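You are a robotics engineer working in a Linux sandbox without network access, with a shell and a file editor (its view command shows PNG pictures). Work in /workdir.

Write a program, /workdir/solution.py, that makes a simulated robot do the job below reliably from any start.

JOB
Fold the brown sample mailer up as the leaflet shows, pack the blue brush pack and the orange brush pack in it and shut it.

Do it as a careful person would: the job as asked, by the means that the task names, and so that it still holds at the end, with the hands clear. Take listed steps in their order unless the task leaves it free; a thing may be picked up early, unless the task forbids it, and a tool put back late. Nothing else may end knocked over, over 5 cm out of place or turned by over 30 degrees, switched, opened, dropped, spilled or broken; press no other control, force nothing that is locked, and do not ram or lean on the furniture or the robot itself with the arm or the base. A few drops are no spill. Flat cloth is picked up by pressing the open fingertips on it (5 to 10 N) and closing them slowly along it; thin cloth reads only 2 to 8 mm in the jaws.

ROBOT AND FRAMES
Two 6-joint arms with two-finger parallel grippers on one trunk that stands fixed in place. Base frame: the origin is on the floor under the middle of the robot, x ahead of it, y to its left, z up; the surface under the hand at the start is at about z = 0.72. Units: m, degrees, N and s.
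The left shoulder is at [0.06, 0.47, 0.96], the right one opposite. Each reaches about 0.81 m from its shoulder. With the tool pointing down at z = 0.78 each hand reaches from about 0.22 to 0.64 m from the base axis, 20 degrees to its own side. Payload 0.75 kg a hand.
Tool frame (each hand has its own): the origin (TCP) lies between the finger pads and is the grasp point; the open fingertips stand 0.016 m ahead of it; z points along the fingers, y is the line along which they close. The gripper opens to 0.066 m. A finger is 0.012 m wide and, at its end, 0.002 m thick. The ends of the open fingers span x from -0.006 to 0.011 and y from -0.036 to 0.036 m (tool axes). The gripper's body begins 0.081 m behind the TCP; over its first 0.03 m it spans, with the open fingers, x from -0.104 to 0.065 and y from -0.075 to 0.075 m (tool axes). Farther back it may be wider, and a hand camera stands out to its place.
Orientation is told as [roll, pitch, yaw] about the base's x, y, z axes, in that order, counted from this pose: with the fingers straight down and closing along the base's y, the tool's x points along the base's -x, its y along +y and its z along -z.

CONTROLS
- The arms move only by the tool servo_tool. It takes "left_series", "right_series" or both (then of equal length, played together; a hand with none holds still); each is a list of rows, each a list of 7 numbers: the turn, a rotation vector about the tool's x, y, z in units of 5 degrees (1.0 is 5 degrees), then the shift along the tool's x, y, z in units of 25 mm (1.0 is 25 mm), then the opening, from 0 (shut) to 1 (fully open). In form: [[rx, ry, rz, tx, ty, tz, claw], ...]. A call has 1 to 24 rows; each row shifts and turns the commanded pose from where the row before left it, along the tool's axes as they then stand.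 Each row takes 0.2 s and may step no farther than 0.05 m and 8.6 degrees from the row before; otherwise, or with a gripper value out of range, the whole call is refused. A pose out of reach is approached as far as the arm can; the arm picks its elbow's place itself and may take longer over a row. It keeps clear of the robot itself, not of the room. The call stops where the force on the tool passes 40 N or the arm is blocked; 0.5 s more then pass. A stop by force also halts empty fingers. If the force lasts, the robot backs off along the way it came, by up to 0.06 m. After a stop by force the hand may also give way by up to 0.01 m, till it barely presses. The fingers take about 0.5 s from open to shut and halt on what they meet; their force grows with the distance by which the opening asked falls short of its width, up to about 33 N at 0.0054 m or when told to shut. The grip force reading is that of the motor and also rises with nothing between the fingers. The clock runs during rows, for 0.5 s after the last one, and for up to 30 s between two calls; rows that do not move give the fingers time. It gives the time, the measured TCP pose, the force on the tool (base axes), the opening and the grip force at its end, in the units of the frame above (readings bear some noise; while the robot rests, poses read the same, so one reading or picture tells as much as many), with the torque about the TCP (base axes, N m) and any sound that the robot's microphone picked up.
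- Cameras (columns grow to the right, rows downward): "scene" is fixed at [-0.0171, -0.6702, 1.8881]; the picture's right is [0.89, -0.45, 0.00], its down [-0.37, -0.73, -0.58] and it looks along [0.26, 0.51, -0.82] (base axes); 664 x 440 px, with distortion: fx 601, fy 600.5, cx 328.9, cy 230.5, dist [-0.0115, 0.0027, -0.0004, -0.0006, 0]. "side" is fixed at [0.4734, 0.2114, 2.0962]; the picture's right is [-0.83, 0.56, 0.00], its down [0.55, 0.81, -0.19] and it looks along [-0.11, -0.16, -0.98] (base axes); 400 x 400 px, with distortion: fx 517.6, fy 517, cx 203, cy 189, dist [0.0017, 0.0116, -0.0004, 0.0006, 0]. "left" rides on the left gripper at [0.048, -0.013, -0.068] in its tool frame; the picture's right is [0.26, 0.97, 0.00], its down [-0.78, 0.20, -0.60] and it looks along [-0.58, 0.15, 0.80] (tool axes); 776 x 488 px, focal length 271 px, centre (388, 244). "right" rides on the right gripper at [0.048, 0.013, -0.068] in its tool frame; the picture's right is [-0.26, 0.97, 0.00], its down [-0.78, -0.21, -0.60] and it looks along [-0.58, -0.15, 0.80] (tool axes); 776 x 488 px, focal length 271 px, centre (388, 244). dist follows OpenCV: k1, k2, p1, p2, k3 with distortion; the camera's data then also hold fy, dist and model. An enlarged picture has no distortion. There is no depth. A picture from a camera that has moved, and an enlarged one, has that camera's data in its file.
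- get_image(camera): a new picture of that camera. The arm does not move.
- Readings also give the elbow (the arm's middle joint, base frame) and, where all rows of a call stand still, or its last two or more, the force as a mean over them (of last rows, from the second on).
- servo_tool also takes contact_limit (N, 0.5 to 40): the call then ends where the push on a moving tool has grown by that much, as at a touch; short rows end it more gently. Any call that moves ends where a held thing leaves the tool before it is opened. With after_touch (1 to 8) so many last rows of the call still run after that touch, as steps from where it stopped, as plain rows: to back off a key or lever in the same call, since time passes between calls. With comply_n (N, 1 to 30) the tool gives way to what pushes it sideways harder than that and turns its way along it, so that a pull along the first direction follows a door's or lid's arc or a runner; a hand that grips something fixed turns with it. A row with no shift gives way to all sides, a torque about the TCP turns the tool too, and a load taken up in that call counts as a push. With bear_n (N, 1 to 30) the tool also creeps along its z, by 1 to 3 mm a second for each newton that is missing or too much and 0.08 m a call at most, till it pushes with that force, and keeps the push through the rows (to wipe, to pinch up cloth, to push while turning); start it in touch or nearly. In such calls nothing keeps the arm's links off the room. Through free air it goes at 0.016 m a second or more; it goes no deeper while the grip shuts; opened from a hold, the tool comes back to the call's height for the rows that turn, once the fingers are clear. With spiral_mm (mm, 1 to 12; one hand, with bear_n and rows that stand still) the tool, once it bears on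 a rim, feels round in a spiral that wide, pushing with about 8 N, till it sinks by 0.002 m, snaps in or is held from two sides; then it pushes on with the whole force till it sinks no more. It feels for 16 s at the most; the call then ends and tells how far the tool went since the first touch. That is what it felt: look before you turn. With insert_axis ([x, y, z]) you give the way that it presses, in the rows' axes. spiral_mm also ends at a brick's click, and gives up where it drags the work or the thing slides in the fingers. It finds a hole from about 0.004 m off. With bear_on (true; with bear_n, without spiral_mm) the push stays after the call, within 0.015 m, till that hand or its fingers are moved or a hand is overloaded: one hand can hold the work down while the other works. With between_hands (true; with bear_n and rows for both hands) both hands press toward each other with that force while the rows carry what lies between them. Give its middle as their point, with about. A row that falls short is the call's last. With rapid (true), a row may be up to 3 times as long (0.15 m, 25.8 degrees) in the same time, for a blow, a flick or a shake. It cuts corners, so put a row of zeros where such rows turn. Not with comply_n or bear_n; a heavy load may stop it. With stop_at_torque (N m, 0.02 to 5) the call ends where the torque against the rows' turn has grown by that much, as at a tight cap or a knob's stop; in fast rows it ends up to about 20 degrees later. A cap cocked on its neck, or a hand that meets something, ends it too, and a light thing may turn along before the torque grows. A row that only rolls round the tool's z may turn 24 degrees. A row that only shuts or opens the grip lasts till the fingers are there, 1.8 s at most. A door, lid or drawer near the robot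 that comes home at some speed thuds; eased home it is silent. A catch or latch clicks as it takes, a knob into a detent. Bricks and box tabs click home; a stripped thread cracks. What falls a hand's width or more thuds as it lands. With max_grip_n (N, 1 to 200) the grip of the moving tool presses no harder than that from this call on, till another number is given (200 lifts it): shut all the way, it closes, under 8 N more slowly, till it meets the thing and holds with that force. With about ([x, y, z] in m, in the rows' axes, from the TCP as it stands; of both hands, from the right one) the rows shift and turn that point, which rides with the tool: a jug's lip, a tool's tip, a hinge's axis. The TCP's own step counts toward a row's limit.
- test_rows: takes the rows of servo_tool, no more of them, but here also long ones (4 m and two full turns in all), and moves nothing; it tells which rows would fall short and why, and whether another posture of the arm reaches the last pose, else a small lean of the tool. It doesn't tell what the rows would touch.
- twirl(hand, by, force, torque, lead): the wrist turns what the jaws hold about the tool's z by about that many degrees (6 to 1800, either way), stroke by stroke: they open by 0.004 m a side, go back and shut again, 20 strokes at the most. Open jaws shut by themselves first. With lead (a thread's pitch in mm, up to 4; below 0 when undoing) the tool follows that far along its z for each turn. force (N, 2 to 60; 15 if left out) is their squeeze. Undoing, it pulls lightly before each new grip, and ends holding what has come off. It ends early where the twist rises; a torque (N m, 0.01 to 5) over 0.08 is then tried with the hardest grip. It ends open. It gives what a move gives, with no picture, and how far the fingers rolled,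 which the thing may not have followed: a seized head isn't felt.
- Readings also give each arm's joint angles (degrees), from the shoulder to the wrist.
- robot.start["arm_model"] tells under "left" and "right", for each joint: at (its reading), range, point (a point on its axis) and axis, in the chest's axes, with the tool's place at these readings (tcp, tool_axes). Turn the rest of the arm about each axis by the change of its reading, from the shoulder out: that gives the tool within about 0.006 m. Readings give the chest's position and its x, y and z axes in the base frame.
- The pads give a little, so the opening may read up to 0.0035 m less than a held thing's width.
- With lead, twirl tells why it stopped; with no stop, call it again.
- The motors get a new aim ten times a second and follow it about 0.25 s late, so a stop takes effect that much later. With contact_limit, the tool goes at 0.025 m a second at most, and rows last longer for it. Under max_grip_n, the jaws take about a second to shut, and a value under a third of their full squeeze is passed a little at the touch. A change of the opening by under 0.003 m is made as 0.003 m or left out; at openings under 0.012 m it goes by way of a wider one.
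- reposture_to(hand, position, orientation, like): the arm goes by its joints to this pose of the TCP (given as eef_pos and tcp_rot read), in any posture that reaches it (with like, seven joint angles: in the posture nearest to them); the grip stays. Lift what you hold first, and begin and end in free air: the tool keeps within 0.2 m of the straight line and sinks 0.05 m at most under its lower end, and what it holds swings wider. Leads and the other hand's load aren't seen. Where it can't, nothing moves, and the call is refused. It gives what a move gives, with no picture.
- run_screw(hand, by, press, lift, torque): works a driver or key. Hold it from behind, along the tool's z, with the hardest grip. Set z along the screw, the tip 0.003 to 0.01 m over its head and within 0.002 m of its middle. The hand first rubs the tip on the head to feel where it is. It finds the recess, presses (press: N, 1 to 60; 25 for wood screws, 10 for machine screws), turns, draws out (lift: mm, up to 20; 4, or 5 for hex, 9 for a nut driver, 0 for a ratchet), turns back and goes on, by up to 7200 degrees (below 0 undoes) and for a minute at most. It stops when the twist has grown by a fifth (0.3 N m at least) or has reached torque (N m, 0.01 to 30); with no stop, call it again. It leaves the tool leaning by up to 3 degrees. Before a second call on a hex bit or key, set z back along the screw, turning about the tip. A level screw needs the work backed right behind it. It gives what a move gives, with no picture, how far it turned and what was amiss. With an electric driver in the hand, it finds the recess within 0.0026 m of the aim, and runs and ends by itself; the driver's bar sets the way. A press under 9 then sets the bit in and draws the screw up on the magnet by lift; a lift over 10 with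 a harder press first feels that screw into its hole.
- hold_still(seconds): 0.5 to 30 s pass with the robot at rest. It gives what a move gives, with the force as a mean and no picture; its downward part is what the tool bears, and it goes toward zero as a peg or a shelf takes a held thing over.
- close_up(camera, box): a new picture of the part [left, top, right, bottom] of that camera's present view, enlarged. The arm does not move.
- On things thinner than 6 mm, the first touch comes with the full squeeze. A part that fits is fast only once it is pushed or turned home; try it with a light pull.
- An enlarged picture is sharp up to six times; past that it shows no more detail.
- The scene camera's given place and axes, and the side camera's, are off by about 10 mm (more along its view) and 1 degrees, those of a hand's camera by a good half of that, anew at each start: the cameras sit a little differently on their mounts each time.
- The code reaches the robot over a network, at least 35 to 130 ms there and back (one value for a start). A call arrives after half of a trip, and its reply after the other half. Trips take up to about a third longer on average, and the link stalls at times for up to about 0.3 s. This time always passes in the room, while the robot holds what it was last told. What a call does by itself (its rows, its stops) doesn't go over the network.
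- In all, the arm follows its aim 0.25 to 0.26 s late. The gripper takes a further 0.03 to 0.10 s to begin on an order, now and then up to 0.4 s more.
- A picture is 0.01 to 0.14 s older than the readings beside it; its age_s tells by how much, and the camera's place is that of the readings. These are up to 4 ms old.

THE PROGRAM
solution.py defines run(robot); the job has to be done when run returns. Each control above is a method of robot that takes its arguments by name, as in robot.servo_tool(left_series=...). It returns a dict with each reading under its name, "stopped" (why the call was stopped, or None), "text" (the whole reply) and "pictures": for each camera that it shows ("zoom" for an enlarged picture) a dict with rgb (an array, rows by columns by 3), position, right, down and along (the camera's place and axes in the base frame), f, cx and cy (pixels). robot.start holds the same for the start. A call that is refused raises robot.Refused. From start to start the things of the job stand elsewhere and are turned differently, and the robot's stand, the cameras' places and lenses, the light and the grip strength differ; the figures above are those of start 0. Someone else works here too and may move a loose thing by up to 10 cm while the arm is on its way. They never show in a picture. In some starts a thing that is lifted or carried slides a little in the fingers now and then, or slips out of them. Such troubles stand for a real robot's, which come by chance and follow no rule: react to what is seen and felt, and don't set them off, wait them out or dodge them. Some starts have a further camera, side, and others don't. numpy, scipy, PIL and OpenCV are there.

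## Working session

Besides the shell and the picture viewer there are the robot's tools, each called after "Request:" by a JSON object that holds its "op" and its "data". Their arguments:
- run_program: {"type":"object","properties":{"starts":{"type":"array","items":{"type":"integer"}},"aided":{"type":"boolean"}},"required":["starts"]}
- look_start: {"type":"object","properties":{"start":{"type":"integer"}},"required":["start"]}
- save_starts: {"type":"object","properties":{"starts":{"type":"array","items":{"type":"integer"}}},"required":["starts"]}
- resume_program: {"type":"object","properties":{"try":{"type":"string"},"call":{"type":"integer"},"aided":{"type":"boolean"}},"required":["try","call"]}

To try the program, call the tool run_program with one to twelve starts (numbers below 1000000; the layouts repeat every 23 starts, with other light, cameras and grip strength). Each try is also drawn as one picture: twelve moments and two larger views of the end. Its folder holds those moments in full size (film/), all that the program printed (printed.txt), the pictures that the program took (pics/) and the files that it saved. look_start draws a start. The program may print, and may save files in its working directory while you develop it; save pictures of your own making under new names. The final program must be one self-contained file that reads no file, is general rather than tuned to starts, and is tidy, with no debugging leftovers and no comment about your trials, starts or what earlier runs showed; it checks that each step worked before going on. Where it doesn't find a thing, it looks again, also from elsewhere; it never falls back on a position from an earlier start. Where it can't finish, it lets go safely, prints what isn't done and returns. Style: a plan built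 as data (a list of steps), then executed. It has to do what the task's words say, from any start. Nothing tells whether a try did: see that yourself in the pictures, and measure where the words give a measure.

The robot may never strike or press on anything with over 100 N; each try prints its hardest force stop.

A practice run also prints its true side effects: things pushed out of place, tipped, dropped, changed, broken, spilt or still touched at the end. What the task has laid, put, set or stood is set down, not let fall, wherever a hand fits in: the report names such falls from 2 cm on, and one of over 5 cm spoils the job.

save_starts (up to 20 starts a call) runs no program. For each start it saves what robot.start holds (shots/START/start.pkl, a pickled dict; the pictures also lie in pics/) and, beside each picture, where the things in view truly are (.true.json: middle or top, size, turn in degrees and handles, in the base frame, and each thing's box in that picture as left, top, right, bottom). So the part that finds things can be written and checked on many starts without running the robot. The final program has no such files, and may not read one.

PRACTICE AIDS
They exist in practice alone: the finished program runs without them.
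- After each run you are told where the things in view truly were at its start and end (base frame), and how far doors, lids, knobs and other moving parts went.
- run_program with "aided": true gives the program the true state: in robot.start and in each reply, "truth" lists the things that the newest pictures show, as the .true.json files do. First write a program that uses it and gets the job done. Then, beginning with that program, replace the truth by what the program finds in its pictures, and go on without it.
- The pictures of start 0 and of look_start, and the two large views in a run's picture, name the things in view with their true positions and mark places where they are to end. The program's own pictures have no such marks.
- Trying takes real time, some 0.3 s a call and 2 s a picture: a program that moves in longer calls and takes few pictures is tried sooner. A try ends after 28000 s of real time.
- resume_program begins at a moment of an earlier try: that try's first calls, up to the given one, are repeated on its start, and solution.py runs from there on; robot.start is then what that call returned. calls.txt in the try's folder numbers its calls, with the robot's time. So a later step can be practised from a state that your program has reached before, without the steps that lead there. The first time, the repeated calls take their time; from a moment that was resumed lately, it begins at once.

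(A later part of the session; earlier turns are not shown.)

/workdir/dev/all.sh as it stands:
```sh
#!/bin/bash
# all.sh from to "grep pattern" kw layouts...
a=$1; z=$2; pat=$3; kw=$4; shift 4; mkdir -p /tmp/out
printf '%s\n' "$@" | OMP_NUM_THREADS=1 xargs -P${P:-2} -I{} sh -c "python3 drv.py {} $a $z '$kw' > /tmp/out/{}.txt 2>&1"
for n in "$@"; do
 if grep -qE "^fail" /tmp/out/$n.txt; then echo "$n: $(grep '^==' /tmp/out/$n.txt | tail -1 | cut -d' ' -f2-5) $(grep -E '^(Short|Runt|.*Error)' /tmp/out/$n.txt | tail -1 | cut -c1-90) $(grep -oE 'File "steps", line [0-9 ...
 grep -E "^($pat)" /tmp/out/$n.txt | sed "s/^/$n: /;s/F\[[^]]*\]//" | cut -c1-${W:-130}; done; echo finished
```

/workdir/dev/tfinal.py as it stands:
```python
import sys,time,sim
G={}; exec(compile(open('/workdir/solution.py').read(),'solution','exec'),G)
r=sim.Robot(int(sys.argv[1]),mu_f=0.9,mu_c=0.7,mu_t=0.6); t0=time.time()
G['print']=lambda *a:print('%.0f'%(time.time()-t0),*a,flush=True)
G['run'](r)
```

```bash
cd /workdir/dev; sed -i 's/\bR0\b/FINGERS_DOWN/g' sim.py; OMP_NUM_THREADS=1 nohup python3 tfinal.py 7 > /tmp/tf7.txt 2>&1 &
cd /workdir/dev; ./all.sh 17 20 "pack down|   Short|  not" "mu_f=0.9,mu_c=0.7,mu_t=0.6" 0; tail -3 /tmp/out/0.txt | cut -c1-150; for i in $(seq 12); do sleep 10; grep -q Error /tmp/tf7.txt && break; done; tail /tmp/tf7.txt | cut -c1-200
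```

```text
0: pack down r[  9 -28  27]  w39  |m [0 0] -0 t0 R.tipp>blue:10 R.tipm>blue:10 R.finm>front:3
0: pack down r[ -6 -27  30]  w39 front=83 |m [0 0] -0 t1 R.tipp>orange:10 R.tipm>orange:10 R.finp>front:6
finished
pack down r[ -6 -27  30] F[ 1 -1  5] w39 front=83 |m [0 0] -0 t1 R.tipp>orange:10 R.tipm>orange:10 R.finp>front:6
pack in r[-21 -29 112] F[0 0 0] w46 lid=1 topR=91 |m [-5 -2] -1 t0 R.finp>front:4 R.tipp>orange:10 R.tipm>orange:9 R.rail>lid:0
   orange at [-6. -2. 20.] tilt 31  0.00 err [0. 0. 0.] yaw 0.0 true tilt 31
0 find the mailer and the tray
18 fold the front wall up
58 lift a back ear
69 raise the back wall
79 crease the back wall
98 bring the mailer near
120 turn the right back ear in
```

Request:
{"op": "run_program", "data": {"starts": [117,118,120,125,126,130,137,132,122,128]}}

```text
start 117: the program ran to its end; ended at 1315 s after 597 calls; force stops 0; side effects: none; picture: runs/060_start117/film.png
truly, at the start (base frame, m): brown sample mailer middle [0.348, 0.292, 0.721], turned -112.0 degrees; blue brush pack middle [0.432, -0.065, 0.733], turned -10.0 degrees; brown sample mailer inside top [0.352, 0.291, 0.723], turned -112.0 degrees; orange brush pack middle [0.418, -0.144, 0.733], turned -10.0 degrees; brown sample mailer right inner wall middle [0.276, 0.112, 0.721], turned to -0.0 degrees (shut 90.0, open 0.0); black sample tray middle [0.425, -0.104, 0.724], turned -100.0 degrees; brown sample mailer right wall top middle [0.288, 0.144, 0.721], turned to -0.0 degrees (shut 90.0, open 0.0); brown sample mailer right back ear middle [0.382, 0.157, 0.721], turned to 0.0 degrees (shut 90.0, open 0.0); brown sample mailer right lid wing middle [0.461, 0.133, 0.721], turned to 0.0 degrees (shut 90.0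, open 0.0); brown sample mailer right outer wall middle [0.302, 0.176, 0.721], turned to -0.0 degrees (shut 90.0, open 0.0); brown sample mailer back wall middle [0.425, 0.261, 0.721], turned to -0.0 degrees (shut 90.0, open 0.0); brown sample mailer front wall middle [0.272, 0.323, 0.721], turned to 0.0 degrees (shut 90.0, open 0.0); brown sample mailer left outer wall middle [0.395, 0.408, 0.721], turned to -0.0 degrees (shut 90.0, open 0.0); brown sample mailer left back ear middle [0.466, 0.366, 0.721], turned to 0.0 degrees (shut 90.0, open 0.0); brown sample mailer right front ear middle [0.231, 0.218, 0.721], turned to -0.0 degrees (shut 90.0, open 0.0); brown sample mailer left front ear middle [0.315, 0.427, 0.721], turned to -0.0 degrees (shut 90.0, open 0.0)
truly, at the end (base frame, m): brown sample mailer middle [0.339, 0.157, 0.721], turned -85.0 degrees; blue brush pack middle [0.369, 0.158, 0.732], turned 95.0 degrees; brown sample mailer inside top [0.343, 0.157, 0.723], turned -85.0 degrees; orange brush pack middle [0.333, 0.156, 0.741], turned -85.0 degrees; brown sample mailer left wall top middle [0.331, 0.247, 0.785], turned to 80.7 degrees (shut 90.0, open 0.0); brown sample mailer lid middle [0.339, 0.157, 0.782], turned to 91.5 degrees (shut 90.0, open 0.0); brown sample mailer left lid wing middle [0.333, 0.237, 0.759], turned to 94.3 degrees (shut 90.0, open 0.0); brown sample mailer left inner wall middle [0.331, 0.243, 0.755], turned to 98.5 degrees (shut 90.0, open 0.0); brown sample mailer left outer wall middle [0.331, 0.25, 0.753], turned to 89.6 degrees (shut 90.0, open 0.0); brown sample mailer left back ear middle [0.359, 0.249, 0.751], turned to 89.5 degrees (shut 90.0, open 0.0); brown sample mailer left front ear middle [0.302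, 0.244, 0.752], turned to 89.5 degrees (shut 90.0, open 0.0); brown sample mailer back wall middle [0.39, 0.162, 0.753], turned to 91.2 degrees (shut 90.0, open 0.0); brown sample mailer front wall middle [0.287, 0.152, 0.753], turned to 89.2 degrees (shut 90.0, open 0.0); brown sample mailer tuck flap middle [0.29, 0.152, 0.752], turned to 88.1 degrees (shut 90.0, open 0.0); brown sample mailer right wall top middle [0.348, 0.067, 0.785], turned to 82.8 degrees (shut 90.0, open 0.0); brown sample mailer right lid wing middle [0.348, 0.078, 0.759], turned to 95.3 degrees (shut 90.0, open 0.0)
truly, parts that move: brown sample mailer right inner wall turns from 90 (shut) to 0 (open) degrees: -0 at the start, -0.5 to 110.1 on the way, 96.5 at the end; brown sample mailer right wall top turns from 90 (shut) to 0 (open) degrees: -0 at the start, -0.6 to 99.2 on the way, 82.8 at the end; brown sample mailer right back ear turns from 90 (shut) to 0 (open) degrees: 0 at the start, -24.7 to 157.8 on the way, 89.4 at the end; brown sample mailer right lid wing turns from 90 (shut) to 0 (open) degrees: 0 at the start, 0 to 162.4 on the way, 95.3 at the end; brown sample mailer right outer wall turns from 90 (shut) to 0 (open) degrees: -0 at the start, -1.4 to 90.4 on the way, 89.6 at the end; brown sample mailer back wall turns from 90 (shut) to 0 (open) degrees: -0 at the start, -0 to 146.8 on the way, 91.2 at the end; brown sample mailer front wall turns from 90 (shut) to 0 (open) degrees: 0 at the start, 0 to 126.1 on the way, 89.2 at the end; brown sample mailer left outer wall turns from 90 (shut) to 0 (open) degrees: -0 at the start, -0.9 to 90.5 on the way, 89.6 at the end
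find the mailer and the tray
fold the front wall up
lift a back ear
raise the back wall
crease the back wall
bring the mailer near
turn the right back ear in
turn the left back ear in
turn the left front ear in
shift the mailer for its right side
turn the right front ear in
raise the right outer wall
draw the mailer near
raise the left outer wall
roll the left wall in
roll the right wall in
make room for packing
pack the blue brush pack
push the blue brush pack to the back
pack the orange brush pack
fold the tuck flap
fold the right wing
fold the left wing
shut the lid
The mailer is packed and shut.

start 118: the program ran to its end; ended at 1619 s after 734 calls; force stops 0; side effects: none; picture: runs/060_start118/film.png
truly, at the start (base frame, m): brown sample mailer middle [0.325, 0.267, 0.721], turned -90.0 degrees; blue brush pack middle [0.422, -0.158, 0.733], turned -120.0 degrees; brown sample mailer inside top [0.329, 0.267, 0.723], turned -90.0 degrees; orange brush pack middle [0.352, -0.118, 0.733], turned -120.0 degrees; black sample tray middle [0.387, -0.138, 0.724], turned 150.0 degrees; brown sample mailer right inner wall middle [0.326, 0.073, 0.721], turned to -0.0 degrees (shut 90.0, open 0.0); brown sample mailer right wall top middle [0.326, 0.107, 0.721], turned to -0.0 degrees (shut 90.0, open 0.0); brown sample mailer right outer wall middle [0.325, 0.142, 0.721], turned to -0.0 degrees (shut 90.0, open 0.0); brown sample mailer right back ear middle [0.407, 0.154, 0.721], turned to 0.0 degrees (shut 90.0, open 0.0); brown sample mailer right front ear middle [0.244, 0.153, 0.721], turned to -0.0 degrees (shut 90.0, open 0.0); brown sample mailer back wall middle [0.408, 0.267, 0.721], turned to -0.0 degrees (shut 90.0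, open 0.0); brown sample mailer front wall middle [0.242, 0.266, 0.721], turned to 0.0 degrees (shut 90.0, open 0.0); brown sample mailer right lid wing middle [0.49, 0.162, 0.721], turned to 0.0 degrees (shut 90.0, open 0.0); brown sample mailer left back ear middle [0.405, 0.38, 0.721], turned to 0.0 degrees (shut 90.0, open 0.0); brown sample mailer left outer wall middle [0.324, 0.392, 0.721], turned to -0.0 degrees (shut 90.0, open 0.0); brown sample mailer lid middle [0.489, 0.268, 0.721], turned to -0.0 degrees (shut 90.0, open 0.0)
truly, at the end (base frame, m): brown sample mailer middle [0.336, 0.159, 0.721], turned -84.0 degrees; blue brush pack middle [0.366, 0.162, 0.732], turned -84.0 degrees; brown sample mailer inside top [0.34, 0.16, 0.723], turned -84.0 degrees; orange brush pack middle [0.329, 0.16, 0.741], turned -84.0 degrees; brown sample mailer left wall top middle [0.327, 0.249, 0.785], turned to 81.6 degrees (shut 90.0, open 0.0); brown sample mailer lid middle [0.336, 0.159, 0.782], turned to 91.5 degrees (shut 90.0, open 0.0); brown sample mailer left lid wing middle [0.329, 0.239, 0.759], turned to 95.8 degrees (shut 90.0, open 0.0); brown sample mailer left inner wall middle [0.327, 0.245, 0.755], turned to 97.6 degrees (shut 90.0, open 0.0); brown sample mailer left outer wall middle [0.326, 0.252, 0.753], turned to 89.6 degrees (shut 90.0, open 0.0); brown sample mailer left back ear middle [0.355, 0.252, 0.751], turned to 89.5 degrees (shut 90.0, open 0.0); brown sample mailer left front ear middle [0.298, 0.246, 0.752], turned to 89.5 degrees (shut 90.0, open 0.0); brown sample mailer back wall middle [0.386, 0.164, 0.753], turned to 91.2 degrees (shut 90.0, open 0.0); brown sample mailer front wall middle [0.284, 0.154, 0.753], turned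 to 89.2 degrees (shut 90.0, open 0.0); brown sample mailer tuck flap middle [0.287, 0.154, 0.752], turned to 88.1 degrees (shut 90.0, open 0.0); brown sample mailer right wall top middle [0.345, 0.07, 0.785], turned to 82.1 degrees (shut 90.0, open 0.0); brown sample mailer right lid wing middle [0.345, 0.08, 0.759], turned to 94.9 degrees (shut 90.0, open 0.0)
truly, parts that move: brown sample mailer right inner wall turns from 90 (shut) to 0 (open) degrees: -0 at the start, -0.7 to 110.8 on the way, 97.2 at the end; brown sample mailer right wall top turns from 90 (shut) to 0 (open) degrees: -0 at the start, -0.8 to 99.2 on the way, 82.1 at the end; brown sample mailer right outer wall turns from 90 (shut) to 0 (open) degrees: -0 at the start, -1.5 to 90.4 on the way, 89.6 at the end; brown sample mailer right back ear turns from 90 (shut) to 0 (open) degrees: 0 at the start, -25.1 to 155.9 on the way, 89.4 at the end; brown sample mailer right front ear turns from 90 (shut) to 0 (open) degrees: -0 at the start, -0.3 to 151.5 on the way, 89.4 at the end; brown sample mailer back wall turns from 90 (shut) to 0 (open) degrees: -0 at the start, -0 to 146.9 on the way, 91.2 at the end; brown sample mailer front wall turns from 90 (shut) to 0 (open) degrees: 0 at the start, 0 to 127.7 on the way, 89.2 at the end; brown sample mailer right lid wing turns from 90 (shut) to 0 (open) degrees: 0 at the start, 0 to 162.5 on the way, 94.9 at the end
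find the mailer and the tray
fold the front wall up
lift a back ear
raise the back wall
crease the back wall
bring the mailer near
turn the right back ear in
turn the left back ear in
turn the left front ear in
  stopped: no way for the right hand
  stopped: no way for the right hand
  stopped: no way for the right hand
shift the mailer for its right side
turn the right front ear in
raise the right outer wall
draw the mailer near
raise the left outer wall
roll the left wall in
roll the right wall in
make room for packing
pack the blue brush pack
push the blue brush pack to the back
pack the orange brush pack
fold the tuck flap
fold the right wing
fold the left wing
shut the lid
The mailer is packed and shut.

start 120: the program ran to its end; ended at 1444 s after 632 calls; force stops 1, the hardest at 40 N; side effects: none; picture: runs/060_start120/film.png
truly, at the start (base frame, m): brown sample mailer middle [0.321, 0.132, 0.721], turned -107.0 degrees; blue brush pack middle [0.418, -0.19, 0.733], turned 144.0 degrees; brown sample mailer inside top [0.325, 0.131, 0.723], turned -107.0 degrees; orange brush pack middle [0.465, -0.126, 0.733], turned 144.0 degrees; brown sample mailer left outer wall middle [0.358, 0.252, 0.721], turned to -0.0 degrees (shut 90.0, open 0.0); brown sample mailer left back ear middle [0.432, 0.216, 0.721], turned to 0.0 degrees (shut 90.0, open 0.0); brown sample mailer left wall top middle [0.368, 0.285, 0.721], turned to -0.0 degrees (shut 90.0, open 0.0); black sample tray middle [0.441, -0.158, 0.724], turned 54.0 degrees; brown sample mailer back wall middle [0.401, 0.108, 0.721], turned to -0.0 degrees (shut 90.0, open 0.0); brown sample mailer left front ear middle [0.276, 0.264, 0.721], turned to -0.0 degrees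 (shut 90.0, open 0.0); brown sample mailer left inner wall middle [0.378, 0.318, 0.721], turned to -0.0 degrees (shut 90.0, open 0.0); brown sample mailer front wall middle [0.242, 0.157, 0.721], turned to 0.0 degrees (shut 90.0, open 0.0); brown sample mailer left lid wing middle [0.509, 0.185, 0.721], turned to 0.0 degrees (shut 90.0, open 0.0); brown sample mailer lid middle [0.478, 0.084, 0.721], turned to -0.0 degrees (shut 90.0, open 0.0); brown sample mailer right lid wing middle [0.448, -0.016, 0.721], turned to 0.0 degrees (shut 90.0, open 0.0); brown sample mailer right inner wall middle [0.265, -0.053, 0.721], turned to -0.0 degrees (shut 90.0, open 0.0)
truly, at the end (base frame, m): brown sample mailer middle [0.341, 0.154, 0.721], turned -85.0 degrees; blue brush pack middle [0.37, 0.159, 0.732], turned 95.0 degrees; brown sample mailer inside top [0.345, 0.154, 0.723], turned -85.0 degrees; orange brush pack middle [0.332, 0.152, 0.74], turned 95.0 degrees; brown sample mailer left wall top middle [0.334, 0.244, 0.785], turned to 81.4 degrees (shut 90.0, open 0.0); brown sample mailer left lid wing middle [0.336, 0.234, 0.759], turned to 93.9 degrees (shut 90.0, open 0.0); brown sample mailer lid middle [0.341, 0.154, 0.782], turned to 91.4 degrees (shut 90.0, open 0.0); brown sample mailer left inner wall middle [0.334, 0.24, 0.755], turned to 97.9 degrees (shut 90.0, open 0.0); brown sample mailer left outer wall middle [0.333, 0.247, 0.753], turned to 89.6 degrees (shut 90.0, open 0.0); brown sample mailer left back ear middle [0.362, 0.246, 0.751], turned to 89.5 degrees (shut 90.0, open 0.0); brown sample mailer left front ear middle [0.304, 0.241, 0.752], turned to 89.5 degrees (shut 90.0, open 0.0); brown sample mailer back wall middle [0.392,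 0.158, 0.753], turned to 91.2 degrees (shut 90.0, open 0.0); brown sample mailer front wall middle [0.289, 0.149, 0.753], turned to 89.2 degrees (shut 90.0, open 0.0); brown sample mailer tuck flap middle [0.292, 0.15, 0.752], turned to 88.2 degrees (shut 90.0, open 0.0); brown sample mailer right wall top middle [0.349, 0.064, 0.785], turned to 83.0 degrees (shut 90.0, open 0.0); brown sample mailer right lid wing middle [0.349, 0.074, 0.759], turned to 94.6 degrees (shut 90.0, open 0.0)
truly, parts that move: brown sample mailer left outer wall turns from 90 (shut) to 0 (open) degrees: -0 at the start, -0.6 to 90.5 on the way, 89.6 at the end; brown sample mailer left back ear turns from 90 (shut) to 0 (open) degrees: 0 at the start, -20 to 158.9 on the way, 89.5 at the end; brown sample mailer left wall top turns from 90 (shut) to 0 (open) degrees: -0 at the start, -0.1 to 96.8 on the way, 81.4 at the end; brown sample mailer back wall turns from 90 (shut) to 0 (open) degrees: -0 at the start, -0 to 144.5 on the way, 91.2 at the end; brown sample mailer left front ear turns from 90 (shut) to 0 (open) degrees: -0 at the start, -0 to 153.3 on the way, 89.5 at the end; brown sample mailer left inner wall turns from 90 (shut) to 0 (open) degrees: -0 at the start, -0.1 to 109.9 on the way, 97.9 at the end; brown sample mailer front wall turns from 90 (shut) to 0 (open) degrees: 0 at the start, 0 to 130.1 on the way, 89.2 at the end; brown sample mailer left lid wing turns from 90 (shut) to 0 (open) degrees: 0 at the start, -1 to 160.1 on the way, 93.9 at the end
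find the mailer and the tray
fold the front wall up
  stopped: stopped in row 4 (left hand): the force on the tool passed its limit at 40 N (the readings are from after the stop); the commanded pose is now the measured one
lift a back ear
raise the back wall
crease the back wall
bring the mailer near
  stopped: the mailer has been moved
turn the right back ear in
turn the left back ear in
turn the left front ear in
shift the mailer for its right side
turn the right front ear in
raise the right outer wall
draw the mailer near
raise the left outer wall
roll the left wall in
roll the right wall in
make room for packing
pack the blue brush pack
push the blue brush pack to the back
pack the orange brush pack
fold the tuck flap
fold the right wing
fold the left wing
shut the lid
The mailer is packed and shut.

start 125: the program ran to its end; ended at 1306 s after 604 calls; force stops 0; side effects: none; picture: runs/060_start125/film.png
truly, at the start (base frame, m): brown sample mailer middle [0.342, 0.155, 0.721], turned -82.0 degrees; blue brush pack middle [0.382, -0.258, 0.733], turned 79.0 degrees; brown sample mailer inside top [0.346, 0.155, 0.723], turned -82.0 degrees; orange brush pack middle [0.46, -0.272, 0.733], turned 79.0 degrees; brown sample mailer back wall middle [0.424, 0.166, 0.721], turned to -0.0 degrees (shut 90.0, open 0.0); brown sample mailer left back ear middle [0.407, 0.277, 0.721], turned to 0.0 degrees (shut 90.0, open 0.0); brown sample mailer left outer wall middle [0.324, 0.278, 0.721], turned to -0.0 degrees (shut 90.0, open 0.0); brown sample mailer front wall middle [0.26, 0.143, 0.721], turned to 0.0 degrees (shut 90.0, open 0.0); brown sample mailer lid middle [0.505, 0.178, 0.721], turned to -0.0 degrees (shut 90.0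, open 0.0); brown sample mailer right back ear middle [0.438, 0.055, 0.721], turned to 0.0 degrees (shut 90.0, open 0.0); brown sample mailer right outer wall middle [0.359, 0.031, 0.721], turned to -0.0 degrees (shut 90.0, open 0.0); brown sample mailer left wall top middle [0.319, 0.313, 0.721], turned to -0.0 degrees (shut 90.0, open 0.0); brown sample mailer left front ear middle [0.245, 0.255, 0.721], turned to -0.0 degrees (shut 90.0, open 0.0); brown sample mailer left lid wing middle [0.49, 0.282, 0.721], turned to 0.0 degrees (shut 90.0, open 0.0); brown sample mailer right front ear middle [0.277, 0.032, 0.721], turned to -0.0 degrees (shut 90.0, open 0.0); brown sample mailer right lid wing middle [0.519, 0.074, 0.721], turned to 0.0 degrees (shut 90.0, open 0.0)
truly, at the end (base frame, m): brown sample mailer middle [0.334, 0.16, 0.721], turned -84.0 degrees; blue brush pack middle [0.363, 0.168, 0.732], turned 96.0 degrees; brown sample mailer inside top [0.338, 0.16, 0.723], turned -84.0 degrees; brown sample mailer left wall top middle [0.324, 0.249, 0.785], turned to 84.9 degrees (shut 90.0, open 0.0); black sample tray middle [0.421, -0.265, 0.724], turned -11.0 degrees; brown sample mailer lid middle [0.334, 0.16, 0.782], turned to 91.5 degrees (shut 90.0, open 0.0)
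truly, parts that move: brown sample mailer back wall turns from 90 (shut) to 0 (open) degrees: -0 at the start, -0 to 147.7 on the way, 91.2 at the end; brown sample mailer left back ear turns from 90 (shut) to 0 (open) degrees: 0 at the start, -27.7 to 160.6 on the way, 89.5 at the end; brown sample mailer left outer wall turns from 90 (shut) to 0 (open) degrees: -0 at the start, -0.5 to 90.5 on the way, 89.6 at the end; brown sample mailer front wall turns from 90 (shut) to 0 (open) degrees: 0 at the start, 0 to 128.7 on the way, 89.2 at the end; brown sample mailer lid turns from 90 (shut) to 0 (open) degrees: -0 at the start, -5.1 to 91.5 on the way, 91.5 at the end; brown sample mailer right back ear turns from 90 (shut) to 0 (open) degrees: 0 at the start, -27.8 to 152.9 on the way, 89.4 at the end; brown sample mailer right outer wall turns from 90 (shut) to 0 (open) degrees: -0 at the start, -1.1 to 90.4 on the way, 89.6 at the end; brown sample mailer left wall top turns from 90 (shut) to 0 (open) degrees: -0 at the start, -0.1 to 98.7 on the way, 84.9 at the end
find the mailer and the tray
fold the front wall up
lift a back ear
raise the back wall
crease the back wall
bring the mailer near
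  stopped: it found no way there; nothing moved
turn the right back ear in
turn the left back ear in
turn the left front ear in
shift the mailer for its right side
turn the right front ear in
raise the right outer wall
draw the mailer near
raise the left outer wall
roll the left wall in
roll the right wall in
make room for packing
pack the blue brush pack
push the blue brush pack to the back
pack the orange brush pack
fold the tuck flap
fold the right wing
fold the left wing
shut the lid
The mailer is packed and shut.

start 126: the program ran to its end; ended at 1390 s after 642 calls; force stops 0; side effects: none; picture: runs/060_start126/film.png
truly, at the start (base frame, m): brown sample mailer middle [0.322, 0.207, 0.721], turned -103.0 degrees; blue brush pack middle [0.394, -0.184, 0.733], turned 171.0 degrees; brown sample mailer inside top [0.326, 0.206, 0.723], turned -103.0 degrees; orange brush pack middle [0.406, -0.105, 0.733], turned 171.0 degrees; brown sample mailer right inner wall middle [0.277, 0.018, 0.721], turned to -0.0 degrees (shut 90.0, open 0.0); brown sample mailer right outer wall middle [0.293, 0.085, 0.721], turned to -0.0 degrees (shut 90.0, open 0.0); brown sample mailer back wall middle [0.403, 0.187, 0.721], turned to -0.0 degrees (shut 90.0, open 0.0); brown sample mailer front wall middle [0.241, 0.226, 0.721], turned to 0.0 degrees (shut 90.0, open 0.0); brown sample mailer right back ear middle [0.375, 0.078, 0.721], turned to 0.0 degrees (shut 90.0, open 0.0); brown sample mailer right wall top middle [0.285, 0.051, 0.721], turned to -0.0 degrees (shut 90.0, open 0.0); brown sample mailer right front ear middle [0.216, 0.116, 0.721], turned to -0.0 degrees (shut 90.0, open 0.0); black sample tray middle [0.4, -0.145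, 0.724], turned 81.0 degrees; brown sample mailer left outer wall middle [0.351, 0.328, 0.721], turned to -0.0 degrees (shut 90.0, open 0.0); brown sample mailer lid middle [0.482, 0.168, 0.721], turned to -0.0 degrees (shut 90.0, open 0.0); brown sample mailer left back ear middle [0.427, 0.297, 0.721], turned to 0.0 degrees (shut 90.0, open 0.0); brown sample mailer left front ear middle [0.269, 0.335, 0.721], turned to -0.0 degrees (shut 90.0, open 0.0)
truly, at the end (base frame, m): brown sample mailer middle [0.334, 0.148, 0.721], turned -85.0 degrees; blue brush pack middle [0.365, 0.15, 0.732], turned -85.0 degrees; brown sample mailer inside top [0.338, 0.149, 0.723], turned -85.0 degrees; orange brush pack middle [0.327, 0.152, 0.74], turned 95.0 degrees; brown sample mailer left wall top middle [0.327, 0.238, 0.785], turned to 81.6 degrees (shut 90.0, open 0.0); brown sample mailer left back ear middle [0.355, 0.241, 0.751], turned to 89.5 degrees (shut 90.0, open 0.0); brown sample mailer left lid wing middle [0.329, 0.228, 0.759], turned to 95.1 degrees (shut 90.0, open 0.0); brown sample mailer left outer wall middle [0.326, 0.242, 0.753], turned to 89.6 degrees (shut 90.0, open 0.0); brown sample mailer left inner wall middle [0.327, 0.234, 0.755], turned to 97.7 degrees (shut 90.0, open 0.0); brown sample mailer left front ear middle [0.297, 0.236, 0.752], turned to 89.5 degrees (shut 90.0, open 0.0); brown sample mailer lid middle [0.335, 0.148, 0.782], turned to 91.5 degrees (shut 90.0, open 0.0); brown sample mailer back wall middle [0.385, 0.153, 0.753], turned to 91.2 degrees (shut 90.0, open 0.0); brown sample mailer tuck flap middle [0.286, 0.144, 0.752], turned to 88.1 degrees (shut 90.0, open 0.0); brown sample mailer front wall middle [0.283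, 0.144, 0.753], turned to 89.2 degrees (shut 90.0, open 0.0); brown sample mailer right wall top middle [0.342, 0.059, 0.785], turned to 85.5 degrees (shut 90.0, open 0.0)
truly, parts that move: brown sample mailer right inner wall turns from 90 (shut) to 0 (open) degrees: -0 at the start, -0.1 to 110.7 on the way, 93.9 at the end; brown sample mailer right outer wall turns from 90 (shut) to 0 (open) degrees: -0 at the start, -1.2 to 90.4 on the way, 89.6 at the end; brown sample mailer back wall turns from 90 (shut) to 0 (open) degrees: -0 at the start, -0.1 to 148.6 on the way, 91.2 at the end; brown sample mailer front wall turns from 90 (shut) to 0 (open) degrees: 0 at the start, 0 to 126.9 on the way, 89.2 at the end; brown sample mailer right back ear turns from 90 (shut) to 0 (open) degrees: 0 at the start, -29.1 to 158.7 on the way, 89.4 at the end; brown sample mailer right wall top turns from 90 (shut) to 0 (open) degrees: -0 at the start, -0.3 to 99.4 on the way, 85.5 at the end; brown sample mailer right front ear turns from 90 (shut) to 0 (open) degrees: -0 at the start, -0 to 152.2 on the way, 89.4 at the end; brown sample mailer left outer wall turns from 90 (shut) to 0 (open) degrees: -0 at the start, -1.5 to 90.5 on the way, 89.6 at the end
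find the mailer and the tray
fold the front wall up
lift a back ear
raise the back wall
crease the back wall
bring the mailer near
turn the right back ear in
turn the left back ear in
turn the left front ear in
shift the mailer for its right side
turn the right front ear in
raise the right outer wall
draw the mailer near
raise the left outer wall
roll the left wall in
roll the right wall in
make room for packing
pack the blue brush pack
  stopped: the blue brush pack is not in the jaws
push the blue brush pack to the back
pack the orange brush pack
fold the tuck flap
fold the right wing
fold the left wing
shut the lid
The mailer is packed and shut.

start 130: the program ran to its end; ended at 1350 s after 621 calls; force stops 1, the hardest at 40 N; side effects: none; picture: runs/060_start130/film.png
truly, at the start (base frame, m): brown sample mailer middle [0.373, 0.281, 0.721], turned -94.0 degrees; blue brush pack middle [0.473, -0.163, 0.733], turned 158.0 degrees; brown sample mailer inside top [0.377, 0.28, 0.723], turned -94.0 degrees; orange brush pack middle [0.503, -0.089, 0.733], turned 158.0 degrees; brown sample mailer front wall middle [0.291, 0.286, 0.721], turned to 0.0 degrees (shut 90.0, open 0.0); brown sample mailer left front ear middle [0.299, 0.398, 0.721], turned to -0.0 degrees (shut 90.0, open 0.0); brown sample mailer left outer wall middle [0.381, 0.406, 0.721], turned to -0.0 degrees (shut 90.0, open 0.0); brown sample mailer left wall top middle [0.383, 0.44, 0.721], turned to -0.0 degrees (shut 90.0, open 0.0); brown sample mailer back wall middle [0.456, 0.276, 0.721], turned to -0.0 degrees (shut 90.0, open 0.0); brown sample mailer right inner wall middle [0.361, 0.087, 0.721], turned to -0.0 degrees (shut 90.0, open 0.0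); brown sample mailer left back ear middle [0.462, 0.388, 0.721], turned to 0.0 degrees (shut 90.0, open 0.0); brown sample mailer left inner wall middle [0.385, 0.474, 0.721], turned to -0.0 degrees (shut 90.0, open 0.0); brown sample mailer right front ear middle [0.285, 0.173, 0.721], turned to -0.0 degrees (shut 90.0, open 0.0); brown sample mailer right wall top middle [0.363, 0.121, 0.721], turned to -0.0 degrees (shut 90.0, open 0.0); brown sample mailer right outer wall middle [0.365, 0.156, 0.721], turned to -0.0 degrees (shut 90.0, open 0.0); brown sample mailer right back ear middle [0.448, 0.163, 0.721], turned to 0.0 degrees (shut 90.0, open 0.0)
truly, at the end (base frame, m): brown sample mailer middle [0.341, 0.155, 0.721], turned -89.0 degrees; blue brush pack middle [0.371, 0.151, 0.732], turned -90.0 degrees; brown sample mailer inside top [0.345, 0.155, 0.723], turned -89.0 degrees; orange brush pack middle [0.335, 0.154, 0.741], turned -90.0 degrees; brown sample mailer left wall top middle [0.34, 0.245, 0.785], turned to 82.5 degrees (shut 90.0, open 0.0); brown sample mailer left back ear middle [0.368, 0.245, 0.751], turned to 89.5 degrees (shut 90.0, open 0.0); brown sample mailer left outer wall middle [0.34, 0.248, 0.753], turned to 89.6 degrees (shut 90.0, open 0.0); brown sample mailer left lid wing middle [0.341, 0.235, 0.759], turned to 95.6 degrees (shut 90.0, open 0.0); brown sample mailer left inner wall middle [0.34, 0.241, 0.755], turned to 96.8 degrees (shut 90.0, open 0.0)
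truly, parts that move: brown sample mailer front wall turns from 90 (shut) to 0 (open) degrees: 0 at the start, 0 to 124.9 on the way, 89.2 at the end; brown sample mailer left front ear turns from 90 (shut) to 0 (open) degrees: -0 at the start, -0 to 160.5 on the way, 89.5 at the end; brown sample mailer left outer wall turns from 90 (shut) to 0 (open) degrees: -0 at the start, -1.4 to 90.5 on the way, 89.6 at the end; brown sample mailer left wall top turns from 90 (shut) to 0 (open) degrees: -0 at the start, -0.1 to 98.7 on the way, 82.5 at the end; brown sample mailer back wall turns from 90 (shut) to 0 (open) degrees: -0 at the start, -0.1 to 147 on the way, 91.2 at the end; brown sample mailer right inner wall turns from 90 (shut) to 0 (open) degrees: -0 at the start, -0.1 to 110.9 on the way, 96.6 at the end; brown sample mailer left back ear turns from 90 (shut) to 0 (open) degrees: 0 at the start, -27.9 to 158.1 on the way, 89.5 at the end; brown sample mailer left inner wall turns from 90 (shut) to 0 (open) degrees: -0 at the start, -0.1 to 111.3 on the way, 96.8 at the end
find the mailer and the tray
fold the front wall up
  stopped: stopped in row 3 (left hand): the force on the tool passed its limit at 40 N (the readings are from after the stop); the commanded pose is now the measured one
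lift a back ear
raise the back wall
crease the back wall
bring the mailer near
turn the right back ear in
turn the left back ear in
turn the left front ear in
shift the mailer for its right side
turn the right front ear in
raise the right outer wall
draw the mailer near
raise the left outer wall
roll the left wall in
roll the right wall in
make room for packing
pack the blue brush pack
push the blue brush pack to the back
pack the orange brush pack
fold the tuck flap
fold the right wing
fold the left wing
shut the lid
The mailer is packed and shut.

start 137: the program ran to its end; ended at 1637 s after 755 calls; force stops 0; side effects: none; picture: runs/060_start137/film.png
truly, at the start (base frame, m): brown sample mailer middle [0.376, 0.265, 0.721], turned -95.0 degrees; blue brush pack middle [0.438, -0.039, 0.733], turned -12.0 degrees; brown sample mailer inside top [0.38, 0.265, 0.723], turned -95.0 degrees; orange brush pack middle [0.422, -0.117, 0.733], turned -12.0 degrees; brown sample mailer right inner wall middle [0.36, 0.072, 0.721], turned to -0.0 degrees (shut 90.0, open 0.0); brown sample mailer right wall top middle [0.362, 0.106, 0.721], turned to -0.0 degrees (shut 90.0, open 0.0); black sample tray middle [0.43, -0.078, 0.724], turned -102.0 degrees; brown sample mailer left outer wall middle [0.386, 0.39, 0.721], turned to -0.0 degrees (shut 90.0, open 0.0); brown sample mailer right outer wall middle [0.365, 0.141, 0.721], turned to -0.0 degrees (shut 90.0, open 0.0); brown sample mailer right front ear middle [0.285, 0.16, 0.721], turned to -0.0 degrees (shut 90.0, open 0.0); brown sample mailer left wall top middle [0.389, 0.425, 0.721], turned to -0.0 degrees (shut 90.0, open 0.0); brown sample mailer left front ear middle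 [0.304, 0.384, 0.721], turned to -0.0 degrees (shut 90.0, open 0.0); brown sample mailer left back ear middle [0.466, 0.371, 0.721], turned to 0.0 degrees (shut 90.0, open 0.0); brown sample mailer left inner wall middle [0.392, 0.459, 0.721], turned to -0.0 degrees (shut 90.0, open 0.0); brown sample mailer front wall middle [0.293, 0.272, 0.721], turned to 0.0 degrees (shut 90.0, open 0.0); brown sample mailer back wall middle [0.459, 0.259, 0.721], turned to -0.0 degrees (shut 90.0, open 0.0)
truly, at the end (base frame, m): brown sample mailer middle [0.338, 0.156, 0.721], turned -85.0 degrees; blue brush pack middle [0.368, 0.158, 0.732], turned 95.0 degrees; brown sample mailer inside top [0.342, 0.156, 0.723], turned -85.0 degrees; orange brush pack middle [0.329, 0.157, 0.74], turned -85.0 degrees; brown sample mailer left wall top middle [0.331, 0.245, 0.785], turned to 80.2 degrees (shut 90.0, open 0.0); brown sample mailer left outer wall middle [0.331, 0.249, 0.753], turned to 89.6 degrees (shut 90.0, open 0.0); brown sample mailer left front ear middle [0.302, 0.243, 0.752], turned to 89.5 degrees (shut 90.0, open 0.0); brown sample mailer left lid wing middle [0.333, 0.236, 0.759], turned to 94.3 degrees (shut 90.0, open 0.0); brown sample mailer left inner wall middle [0.331, 0.242, 0.755], turned to 99.1 degrees (shut 90.0, open 0.0); brown sample mailer left back ear middle [0.359, 0.248, 0.751], turned to 89.5 degrees (shut 90.0, open 0.0); brown sample mailer lid middle [0.338, 0.156, 0.782], turned to 91.4 degrees (shut 90.0, open 0.0); brown sample mailer front wall middle [0.286, 0.151, 0.753], turned to 89.2 degrees (shut 90.0, open 0.0); brown sample mailer tuck flap middle [0.289, 0.152, 0.752], turned to 88.1 degrees (shut 90.0, open 0.0); brown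 sample mailer back wall middle [0.389, 0.16, 0.753], turned to 91.2 degrees (shut 90.0, open 0.0); black sample tray middle [0.43, -0.078, 0.724], turned -102.0 degrees
truly, parts that move: brown sample mailer right inner wall turns from 90 (shut) to 0 (open) degrees: -0 at the start, -0 to 111.2 on the way, 98.8 at the end; brown sample mailer right wall top turns from 90 (shut) to 0 (open) degrees: -0 at the start, -0.4 to 99.1 on the way, 80.5 at the end; brown sample mailer left outer wall turns from 90 (shut) to 0 (open) degrees: -0 at the start, -0.5 to 90.7 on the way, 89.6 at the end; brown sample mailer right outer wall turns from 90 (shut) to 0 (open) degrees: -0 at the start, -1.8 to 90.5 on the way, 89.6 at the end; brown sample mailer right front ear turns from 90 (shut) to 0 (open) degrees: -0 at the start, -0.8 to 149.8 on the way, 89.5 at the end; brown sample mailer left wall top turns from 90 (shut) to 0 (open) degrees: -0 at the start, -0 to 94.9 on the way, 80.2 at the end; brown sample mailer left front ear turns from 90 (shut) to 0 (open) degrees: -0 at the start, -0.8 to 161.6 on the way, 89.5 at the end; brown sample mailer left back ear turns from 90 (shut) to 0 (open) degrees: 0 at the start, -24.5 to 162.6 on the way, 89.5 at the end
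find the mailer and the tray
fold the front wall up
lift a back ear
raise the back wall
crease the back wall
bring the mailer near
turn the right back ear in
turn the left back ear in
turn the left front ear in
  stopped: no way for the right hand
shift the mailer for its right side
turn the right front ear in
raise the right outer wall
draw the mailer near
raise the left outer wall
  stopped: the front wall is not in the jaws
roll the left wall in
roll the right wall in
  stopped: out of reach for the right arm
  stopped: out of reach for the right arm
make room for packing
pack the blue brush pack
push the blue brush pack to the back
pack the orange brush pack
fold the tuck flap
fold the right wing
fold the left wing
shut the lid
The mailer is packed and shut.

start 132: the program ran to its end; ended at 1324 s after 594 calls; force stops 0; side effects: none; picture: runs/060_start132/film.png
truly, at the start (base frame, m): brown sample mailer middle [0.442, 0.205, 0.721], turned -72.0 degrees; blue brush pack middle [0.534, -0.186, 0.733], turned 120.0 degrees; brown sample mailer inside top [0.446, 0.206, 0.723], turned -72.0 degrees; orange brush pack middle [0.603, -0.146, 0.733], turned 120.0 degrees; brown sample mailer front wall middle [0.363, 0.179, 0.721], turned to 0.0 degrees (shut 90.0, open 0.0); brown sample mailer right front ear middle [0.399, 0.073, 0.721], turned to -0.0 degrees (shut 90.0, open 0.0); brown sample mailer left front ear middle [0.329, 0.287, 0.721], turned to -0.0 degrees (shut 90.0, open 0.0); brown sample mailer right outer wall middle [0.481, 0.086, 0.721], turned to -0.0 degrees (shut 90.0, open 0.0); brown sample mailer right wall top middle [0.492, 0.053, 0.721], turned to -0.0 degrees (shut 90.0, open 0.0); brown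 sample mailer left outer wall middle [0.403, 0.324, 0.721], turned to -0.0 degrees (shut 90.0, open 0.0); brown sample mailer back wall middle [0.521, 0.231, 0.721], turned to -0.0 degrees (shut 90.0, open 0.0); brown sample mailer right inner wall middle [0.502, 0.021, 0.721], turned to -0.0 degrees (shut 90.0, open 0.0); brown sample mailer left wall top middle [0.392, 0.357, 0.721], turned to -0.0 degrees (shut 90.0, open 0.0); brown sample mailer right back ear middle [0.554, 0.124, 0.721], turned to 0.0 degrees (shut 90.0, open 0.0); brown sample mailer left inner wall middle [0.381, 0.389, 0.721], turned to -0.0 degrees (shut 90.0, open 0.0); brown sample mailer left back ear middle [0.484, 0.338, 0.721], turned to 0.0 degrees (shut 90.0, open 0.0)
truly, at the end (base frame, m): brown sample mailer middle [0.338, 0.149, 0.721], turned -82.0 degrees; blue brush pack middle [0.368, 0.155, 0.732], turned 98.0 degrees; brown sample mailer inside top [0.342, 0.149, 0.723], turned -82.0 degrees; orange brush pack middle [0.331, 0.146, 0.74], turned 98.0 degrees; brown sample mailer left wall top middle [0.326, 0.238, 0.785], turned to 86.4 degrees (shut 90.0, open 0.0); brown sample mailer left back ear middle [0.354, 0.242, 0.751], turned to 89.5 degrees (shut 90.0, open 0.0); brown sample mailer left lid wing middle [0.329, 0.228, 0.759], turned to 95.7 degrees (shut 90.0, open 0.0)
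truly, parts that move: brown sample mailer front wall turns from 90 (shut) to 0 (open) degrees: 0 at the start, 0 to 130.8 on the way, 89.2 at the end; brown sample mailer right front ear turns from 90 (shut) to 0 (open) degrees: -0 at the start, -1.4 to 156.8 on the way, 89.4 at the end; brown sample mailer left front ear turns from 90 (shut) to 0 (open) degrees: -0 at the start, -1.5 to 159.2 on the way, 89.4 at the end; brown sample mailer right outer wall turns from 90 (shut) to 0 (open) degrees: -0 at the start, -1.7 to 90.5 on the way, 89.6 at the end; brown sample mailer right wall top turns from 90 (shut) to 0 (open) degrees: -0 at the start, -0.3 to 99.1 on the way, 83.7 at the end; brown sample mailer left outer wall turns from 90 (shut) to 0 (open) degrees: -0 at the start, -0.8 to 90.5 on the way, 89.6 at the end; brown sample mailer back wall turns from 90 (shut) to 0 (open) degrees: -0 at the start, -0.1 to 148.6 on the way, 91.2 at the end; brown sample mailer right inner wall turns from 90 (shut) to 0 (open) degrees: -0 at the start, -0 to 111.2 on the way, 95.6 at the end
find the mailer and the tray
fold the front wall up
lift a back ear
raise the back wall
crease the back wall
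bring the mailer near
turn the right back ear in
turn the left back ear in
turn the left front ear in
shift the mailer for its right side
turn the right front ear in
raise the right outer wall
draw the mailer near
raise the left outer wall
roll the left wall in
roll the right wall in
make room for packing
pack the blue brush pack
push the blue brush pack to the back
pack the orange brush pack
fold the tuck flap
fold the right wing
fold the left wing
shut the lid
The mailer is packed and shut.

start 122: the program ran to its end; ended at 1552 s after 712 calls; force stops 0; side effects: none; picture: runs/060_start122/film.png
truly, at the start (base frame, m): brown sample mailer middle [0.344, 0.21, 0.721], turned -101.0 degrees; blue brush pack middle [0.402, -0.204, 0.733], turned 62.0 degrees; brown sample mailer inside top [0.348, 0.209, 0.723], turned -101.0 degrees; orange brush pack middle [0.473, -0.242, 0.733], turned 62.0 degrees; brown sample mailer right inner wall middle [0.308, 0.019, 0.721], turned to -0.0 degrees (shut 90.0, open 0.0); brown sample mailer right outer wall middle [0.321, 0.087, 0.721], turned to -0.0 degrees (shut 90.0, open 0.0); brown sample mailer right front ear middle [0.243, 0.114, 0.721], turned to -0.0 degrees (shut 90.0, open 0.0); brown sample mailer right wall top middle [0.314, 0.053, 0.721], turned to -0.0 degrees (shut 90.0, open 0.0); brown sample mailer right back ear middle [0.403, 0.084, 0.721], turned to 0.0 degrees (shut 90.0, open 0.0); brown sample mailer front wall middle [0.263, 0.225, 0.721], turned to 0.0 degrees (shut 90.0, open 0.0); brown sample mailer back wall middle [0.426, 0.194, 0.721], turned to -0.0 degrees (shut 90.0, open 0.0); brown sample mailer right lid wing middle [0.486, 0.076, 0.721],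 turned to 0.0 degrees (shut 90.0, open 0.0); brown sample mailer lid middle [0.506, 0.179, 0.721], turned to -0.0 degrees (shut 90.0, open 0.0); black sample tray middle [0.437, -0.223, 0.724], turned -28.0 degrees; brown sample mailer left outer wall middle [0.367, 0.333, 0.721], turned to -0.0 degrees (shut 90.0, open 0.0); brown sample mailer left front ear middle [0.285, 0.336, 0.721], turned to -0.0 degrees (shut 90.0, open 0.0)
truly, at the end (base frame, m): brown sample mailer middle [0.334, 0.146, 0.721], turned -83.0 degrees; blue brush pack middle [0.363, 0.155, 0.732], turned 97.0 degrees; orange brush pack middle [0.328, 0.149, 0.741], turned 97.0 degrees
truly, parts that move: brown sample mailer right inner wall turns from 90 (shut) to 0 (open) degrees: -0 at the start, -0 to 110.3 on the way, 97.8 at the end; brown sample mailer right outer wall turns from 90 (shut) to 0 (open) degrees: -0 at the start, -1.2 to 90.4 on the way, 89.6 at the end; brown sample mailer right front ear turns from 90 (shut) to 0 (open) degrees: -0 at the start, -0 to 156.3 on the way, 89.4 at the end; brown sample mailer right wall top turns from 90 (shut) to 0 (open) degrees: -0 at the start, -0.3 to 98.9 on the way, 81.4 at the end; brown sample mailer right back ear turns from 90 (shut) to 0 (open) degrees: 0 at the start, -18.5 to 151.6 on the way, 89.5 at the end; brown sample mailer front wall turns from 90 (shut) to 0 (open) degrees: 0 at the start, 0 to 125.1 on the way, 89.2 at the end; brown sample mailer back wall turns from 90 (shut) to 0 (open) degrees: -0 at the start, -0 to 144.5 on the way, 91.2 at the end; brown sample mailer right lid wing turns from 90 (shut) to 0 (open) degrees: 0 at the start, 0 to 160.4 on the way, 94.1 at the end
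find the mailer and the tray
fold the front wall up
lift a back ear
raise the back wall
crease the back wall
bring the mailer near
turn the right back ear in
turn the left back ear in
turn the left front ear in
shift the mailer for its right side
turn the right front ear in
  not yet
raise the right outer wall
draw the mailer near
raise the left outer wall
roll the left wall in
roll the right wall in
  stopped: out of reach
  while backing off: out of reach
  stopped: out of reach
  while backing off: out of reach
make room for packing
pack the blue brush pack
  stopped: the blue brush pack is not in the jaws
push the blue brush pack to the back
  not yet
pack the orange brush pack
fold the tuck flap
fold the right wing
fold the left wing
shut the lid
The mailer is packed and shut.

start 128: the program ran to its end; ended at 1338 s after 600 calls; force stops 0; side effects: none; picture: runs/060_start128/film.png
truly, at the start (base frame, m): brown sample mailer middle [0.382, 0.165, 0.721], turned -64.0 degrees; blue brush pack middle [0.421, -0.214, 0.733], turned 57.0 degrees; brown sample mailer inside top [0.386, 0.167, 0.723], turned -64.0 degrees; orange brush pack middle [0.488, -0.257, 0.733], turned 57.0 degrees; brown sample mailer front wall middle [0.308, 0.128, 0.721], turned to 0.0 degrees (shut 90.0, open 0.0); brown sample mailer right front ear middle [0.358, 0.028, 0.721], turned to -0.0 degrees (shut 90.0, open 0.0); black sample tray middle [0.454, -0.236, 0.724], turned -33.0 degrees; brown sample mailer right outer wall middle [0.437, 0.052, 0.721], turned to -0.0 degrees (shut 90.0, open 0.0); brown sample mailer left front ear middle [0.259, 0.23, 0.721], turned to -0.0 degrees (shut 90.0, open 0.0); brown sample mailer back wall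 middle [0.457, 0.201, 0.721], turned to -0.0 degrees (shut 90.0, open 0.0); brown sample mailer right wall top middle [0.452, 0.021, 0.721], turned to -0.0 degrees (shut 90.0, open 0.0); brown sample mailer left outer wall middle [0.327, 0.277, 0.721], turned to -0.0 degrees (shut 90.0, open 0.0); brown sample mailer right back ear middle [0.505, 0.099, 0.721], turned to 0.0 degrees (shut 90.0, open 0.0); brown sample mailer right inner wall middle [0.467, -0.009, 0.721], turned to -0.0 degrees (shut 90.0, open 0.0); brown sample mailer left wall top middle [0.312, 0.308, 0.721], turned to -0.0 degrees (shut 90.0, open 0.0); brown sample mailer left back ear middle [0.406, 0.302, 0.721], turned to 0.0 degrees (shut 90.0, open 0.0)
truly, at the end (base frame, m): brown sample mailer middle [0.328, 0.161, 0.721], turned -86.0 degrees; blue brush pack middle [0.358, 0.162, 0.732], turned 94.0 degrees; brown sample mailer inside top [0.332, 0.161, 0.723], turned -86.0 degrees; orange brush pack middle [0.322, 0.159, 0.741], turned 94.0 degrees; brown sample mailer left wall top middle [0.322, 0.25, 0.785], turned to 82.9 degrees (shut 90.0, open 0.0); blue work t-shirt middle [0.505, 0.653, 0.774], its own corners (two of the hem, then the upper outer ends) [[0.544, 0.732, 0.722], [0.503, 0.688, 0.721], [0.451, 0.736, 0.746], [0.487, 0.73, 0.721]], the middle of its top edge [0.497, 0.636, 0.813], 10% lying open; brown sample mailer left outer wall middle [0.322, 0.254, 0.753], turned to 89.6 degrees (shut 90.0, open 0.0); brown sample mailer left inner wall middle [0.322, 0.247, 0.755], turned to 96.4 degrees (shut 90.0, open 0.0); brown sample mailer left lid wing middle [0.324, 0.24, 0.759], turned to 95.0 degrees (shut 90.0, open 0.0); brown sample mailer left front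 ear middle [0.293, 0.248, 0.752], turned to 89.5 degrees (shut 90.0, open 0.0); brown sample mailer left back ear middle [0.35, 0.252, 0.751], turned to 89.5 degrees (shut 90.0, open 0.0); black sample tray middle [0.454, -0.236, 0.724], turned -33.0 degrees
truly, parts that move: brown sample mailer front wall turns from 90 (shut) to 0 (open) degrees: 0 at the start, 0 to 125.6 on the way, 89.2 at the end; brown sample mailer right front ear turns from 90 (shut) to 0 (open) degrees: -0 at the start, -0 to 150.9 on the way, 89.4 at the end; brown sample mailer right outer wall turns from 90 (shut) to 0 (open) degrees: -0 at the start, -2.1 to 90.4 on the way, 89.6 at the end; brown sample mailer left front ear turns from 90 (shut) to 0 (open) degrees: -0 at the start, -0.1 to 161.7 on the way, 89.5 at the end; brown sample mailer back wall turns from 90 (shut) to 0 (open) degrees: -0 at the start, -0 to 146.6 on the way, 91.2 at the end; brown sample mailer right wall top turns from 90 (shut) to 0 (open) degrees: -0 at the start, -0.4 to 99.2 on the way, 84.7 at the end; brown sample mailer left outer wall turns from 90 (shut) to 0 (open) degrees: -0 at the start, -0.5 to 90.5 on the way, 89.6 at the end; brown sample mailer right back ear turns from 90 (shut) to 0 (open) degrees: 0 at the start, -24 to 158.9 on the way, 89.5 at the end
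find the mailer and the tray
fold the front wall up
lift a back ear
raise the back wall
crease the back wall
bring the mailer near
  stopped: the mailer has been moved
turn the right back ear in
turn the left back ear in
turn the left front ear in
shift the mailer for its right side
turn the right front ear in
raise the right outer wall
draw the mailer near
raise the left outer wall
roll the left wall in
roll the right wall in
make room for packing
pack the blue brush pack
push the blue brush pack to the back
pack the orange brush pack
fold the tuck flap
fold the right wing
fold the left wing
shut the lid
The mailer is packed and shut.
```

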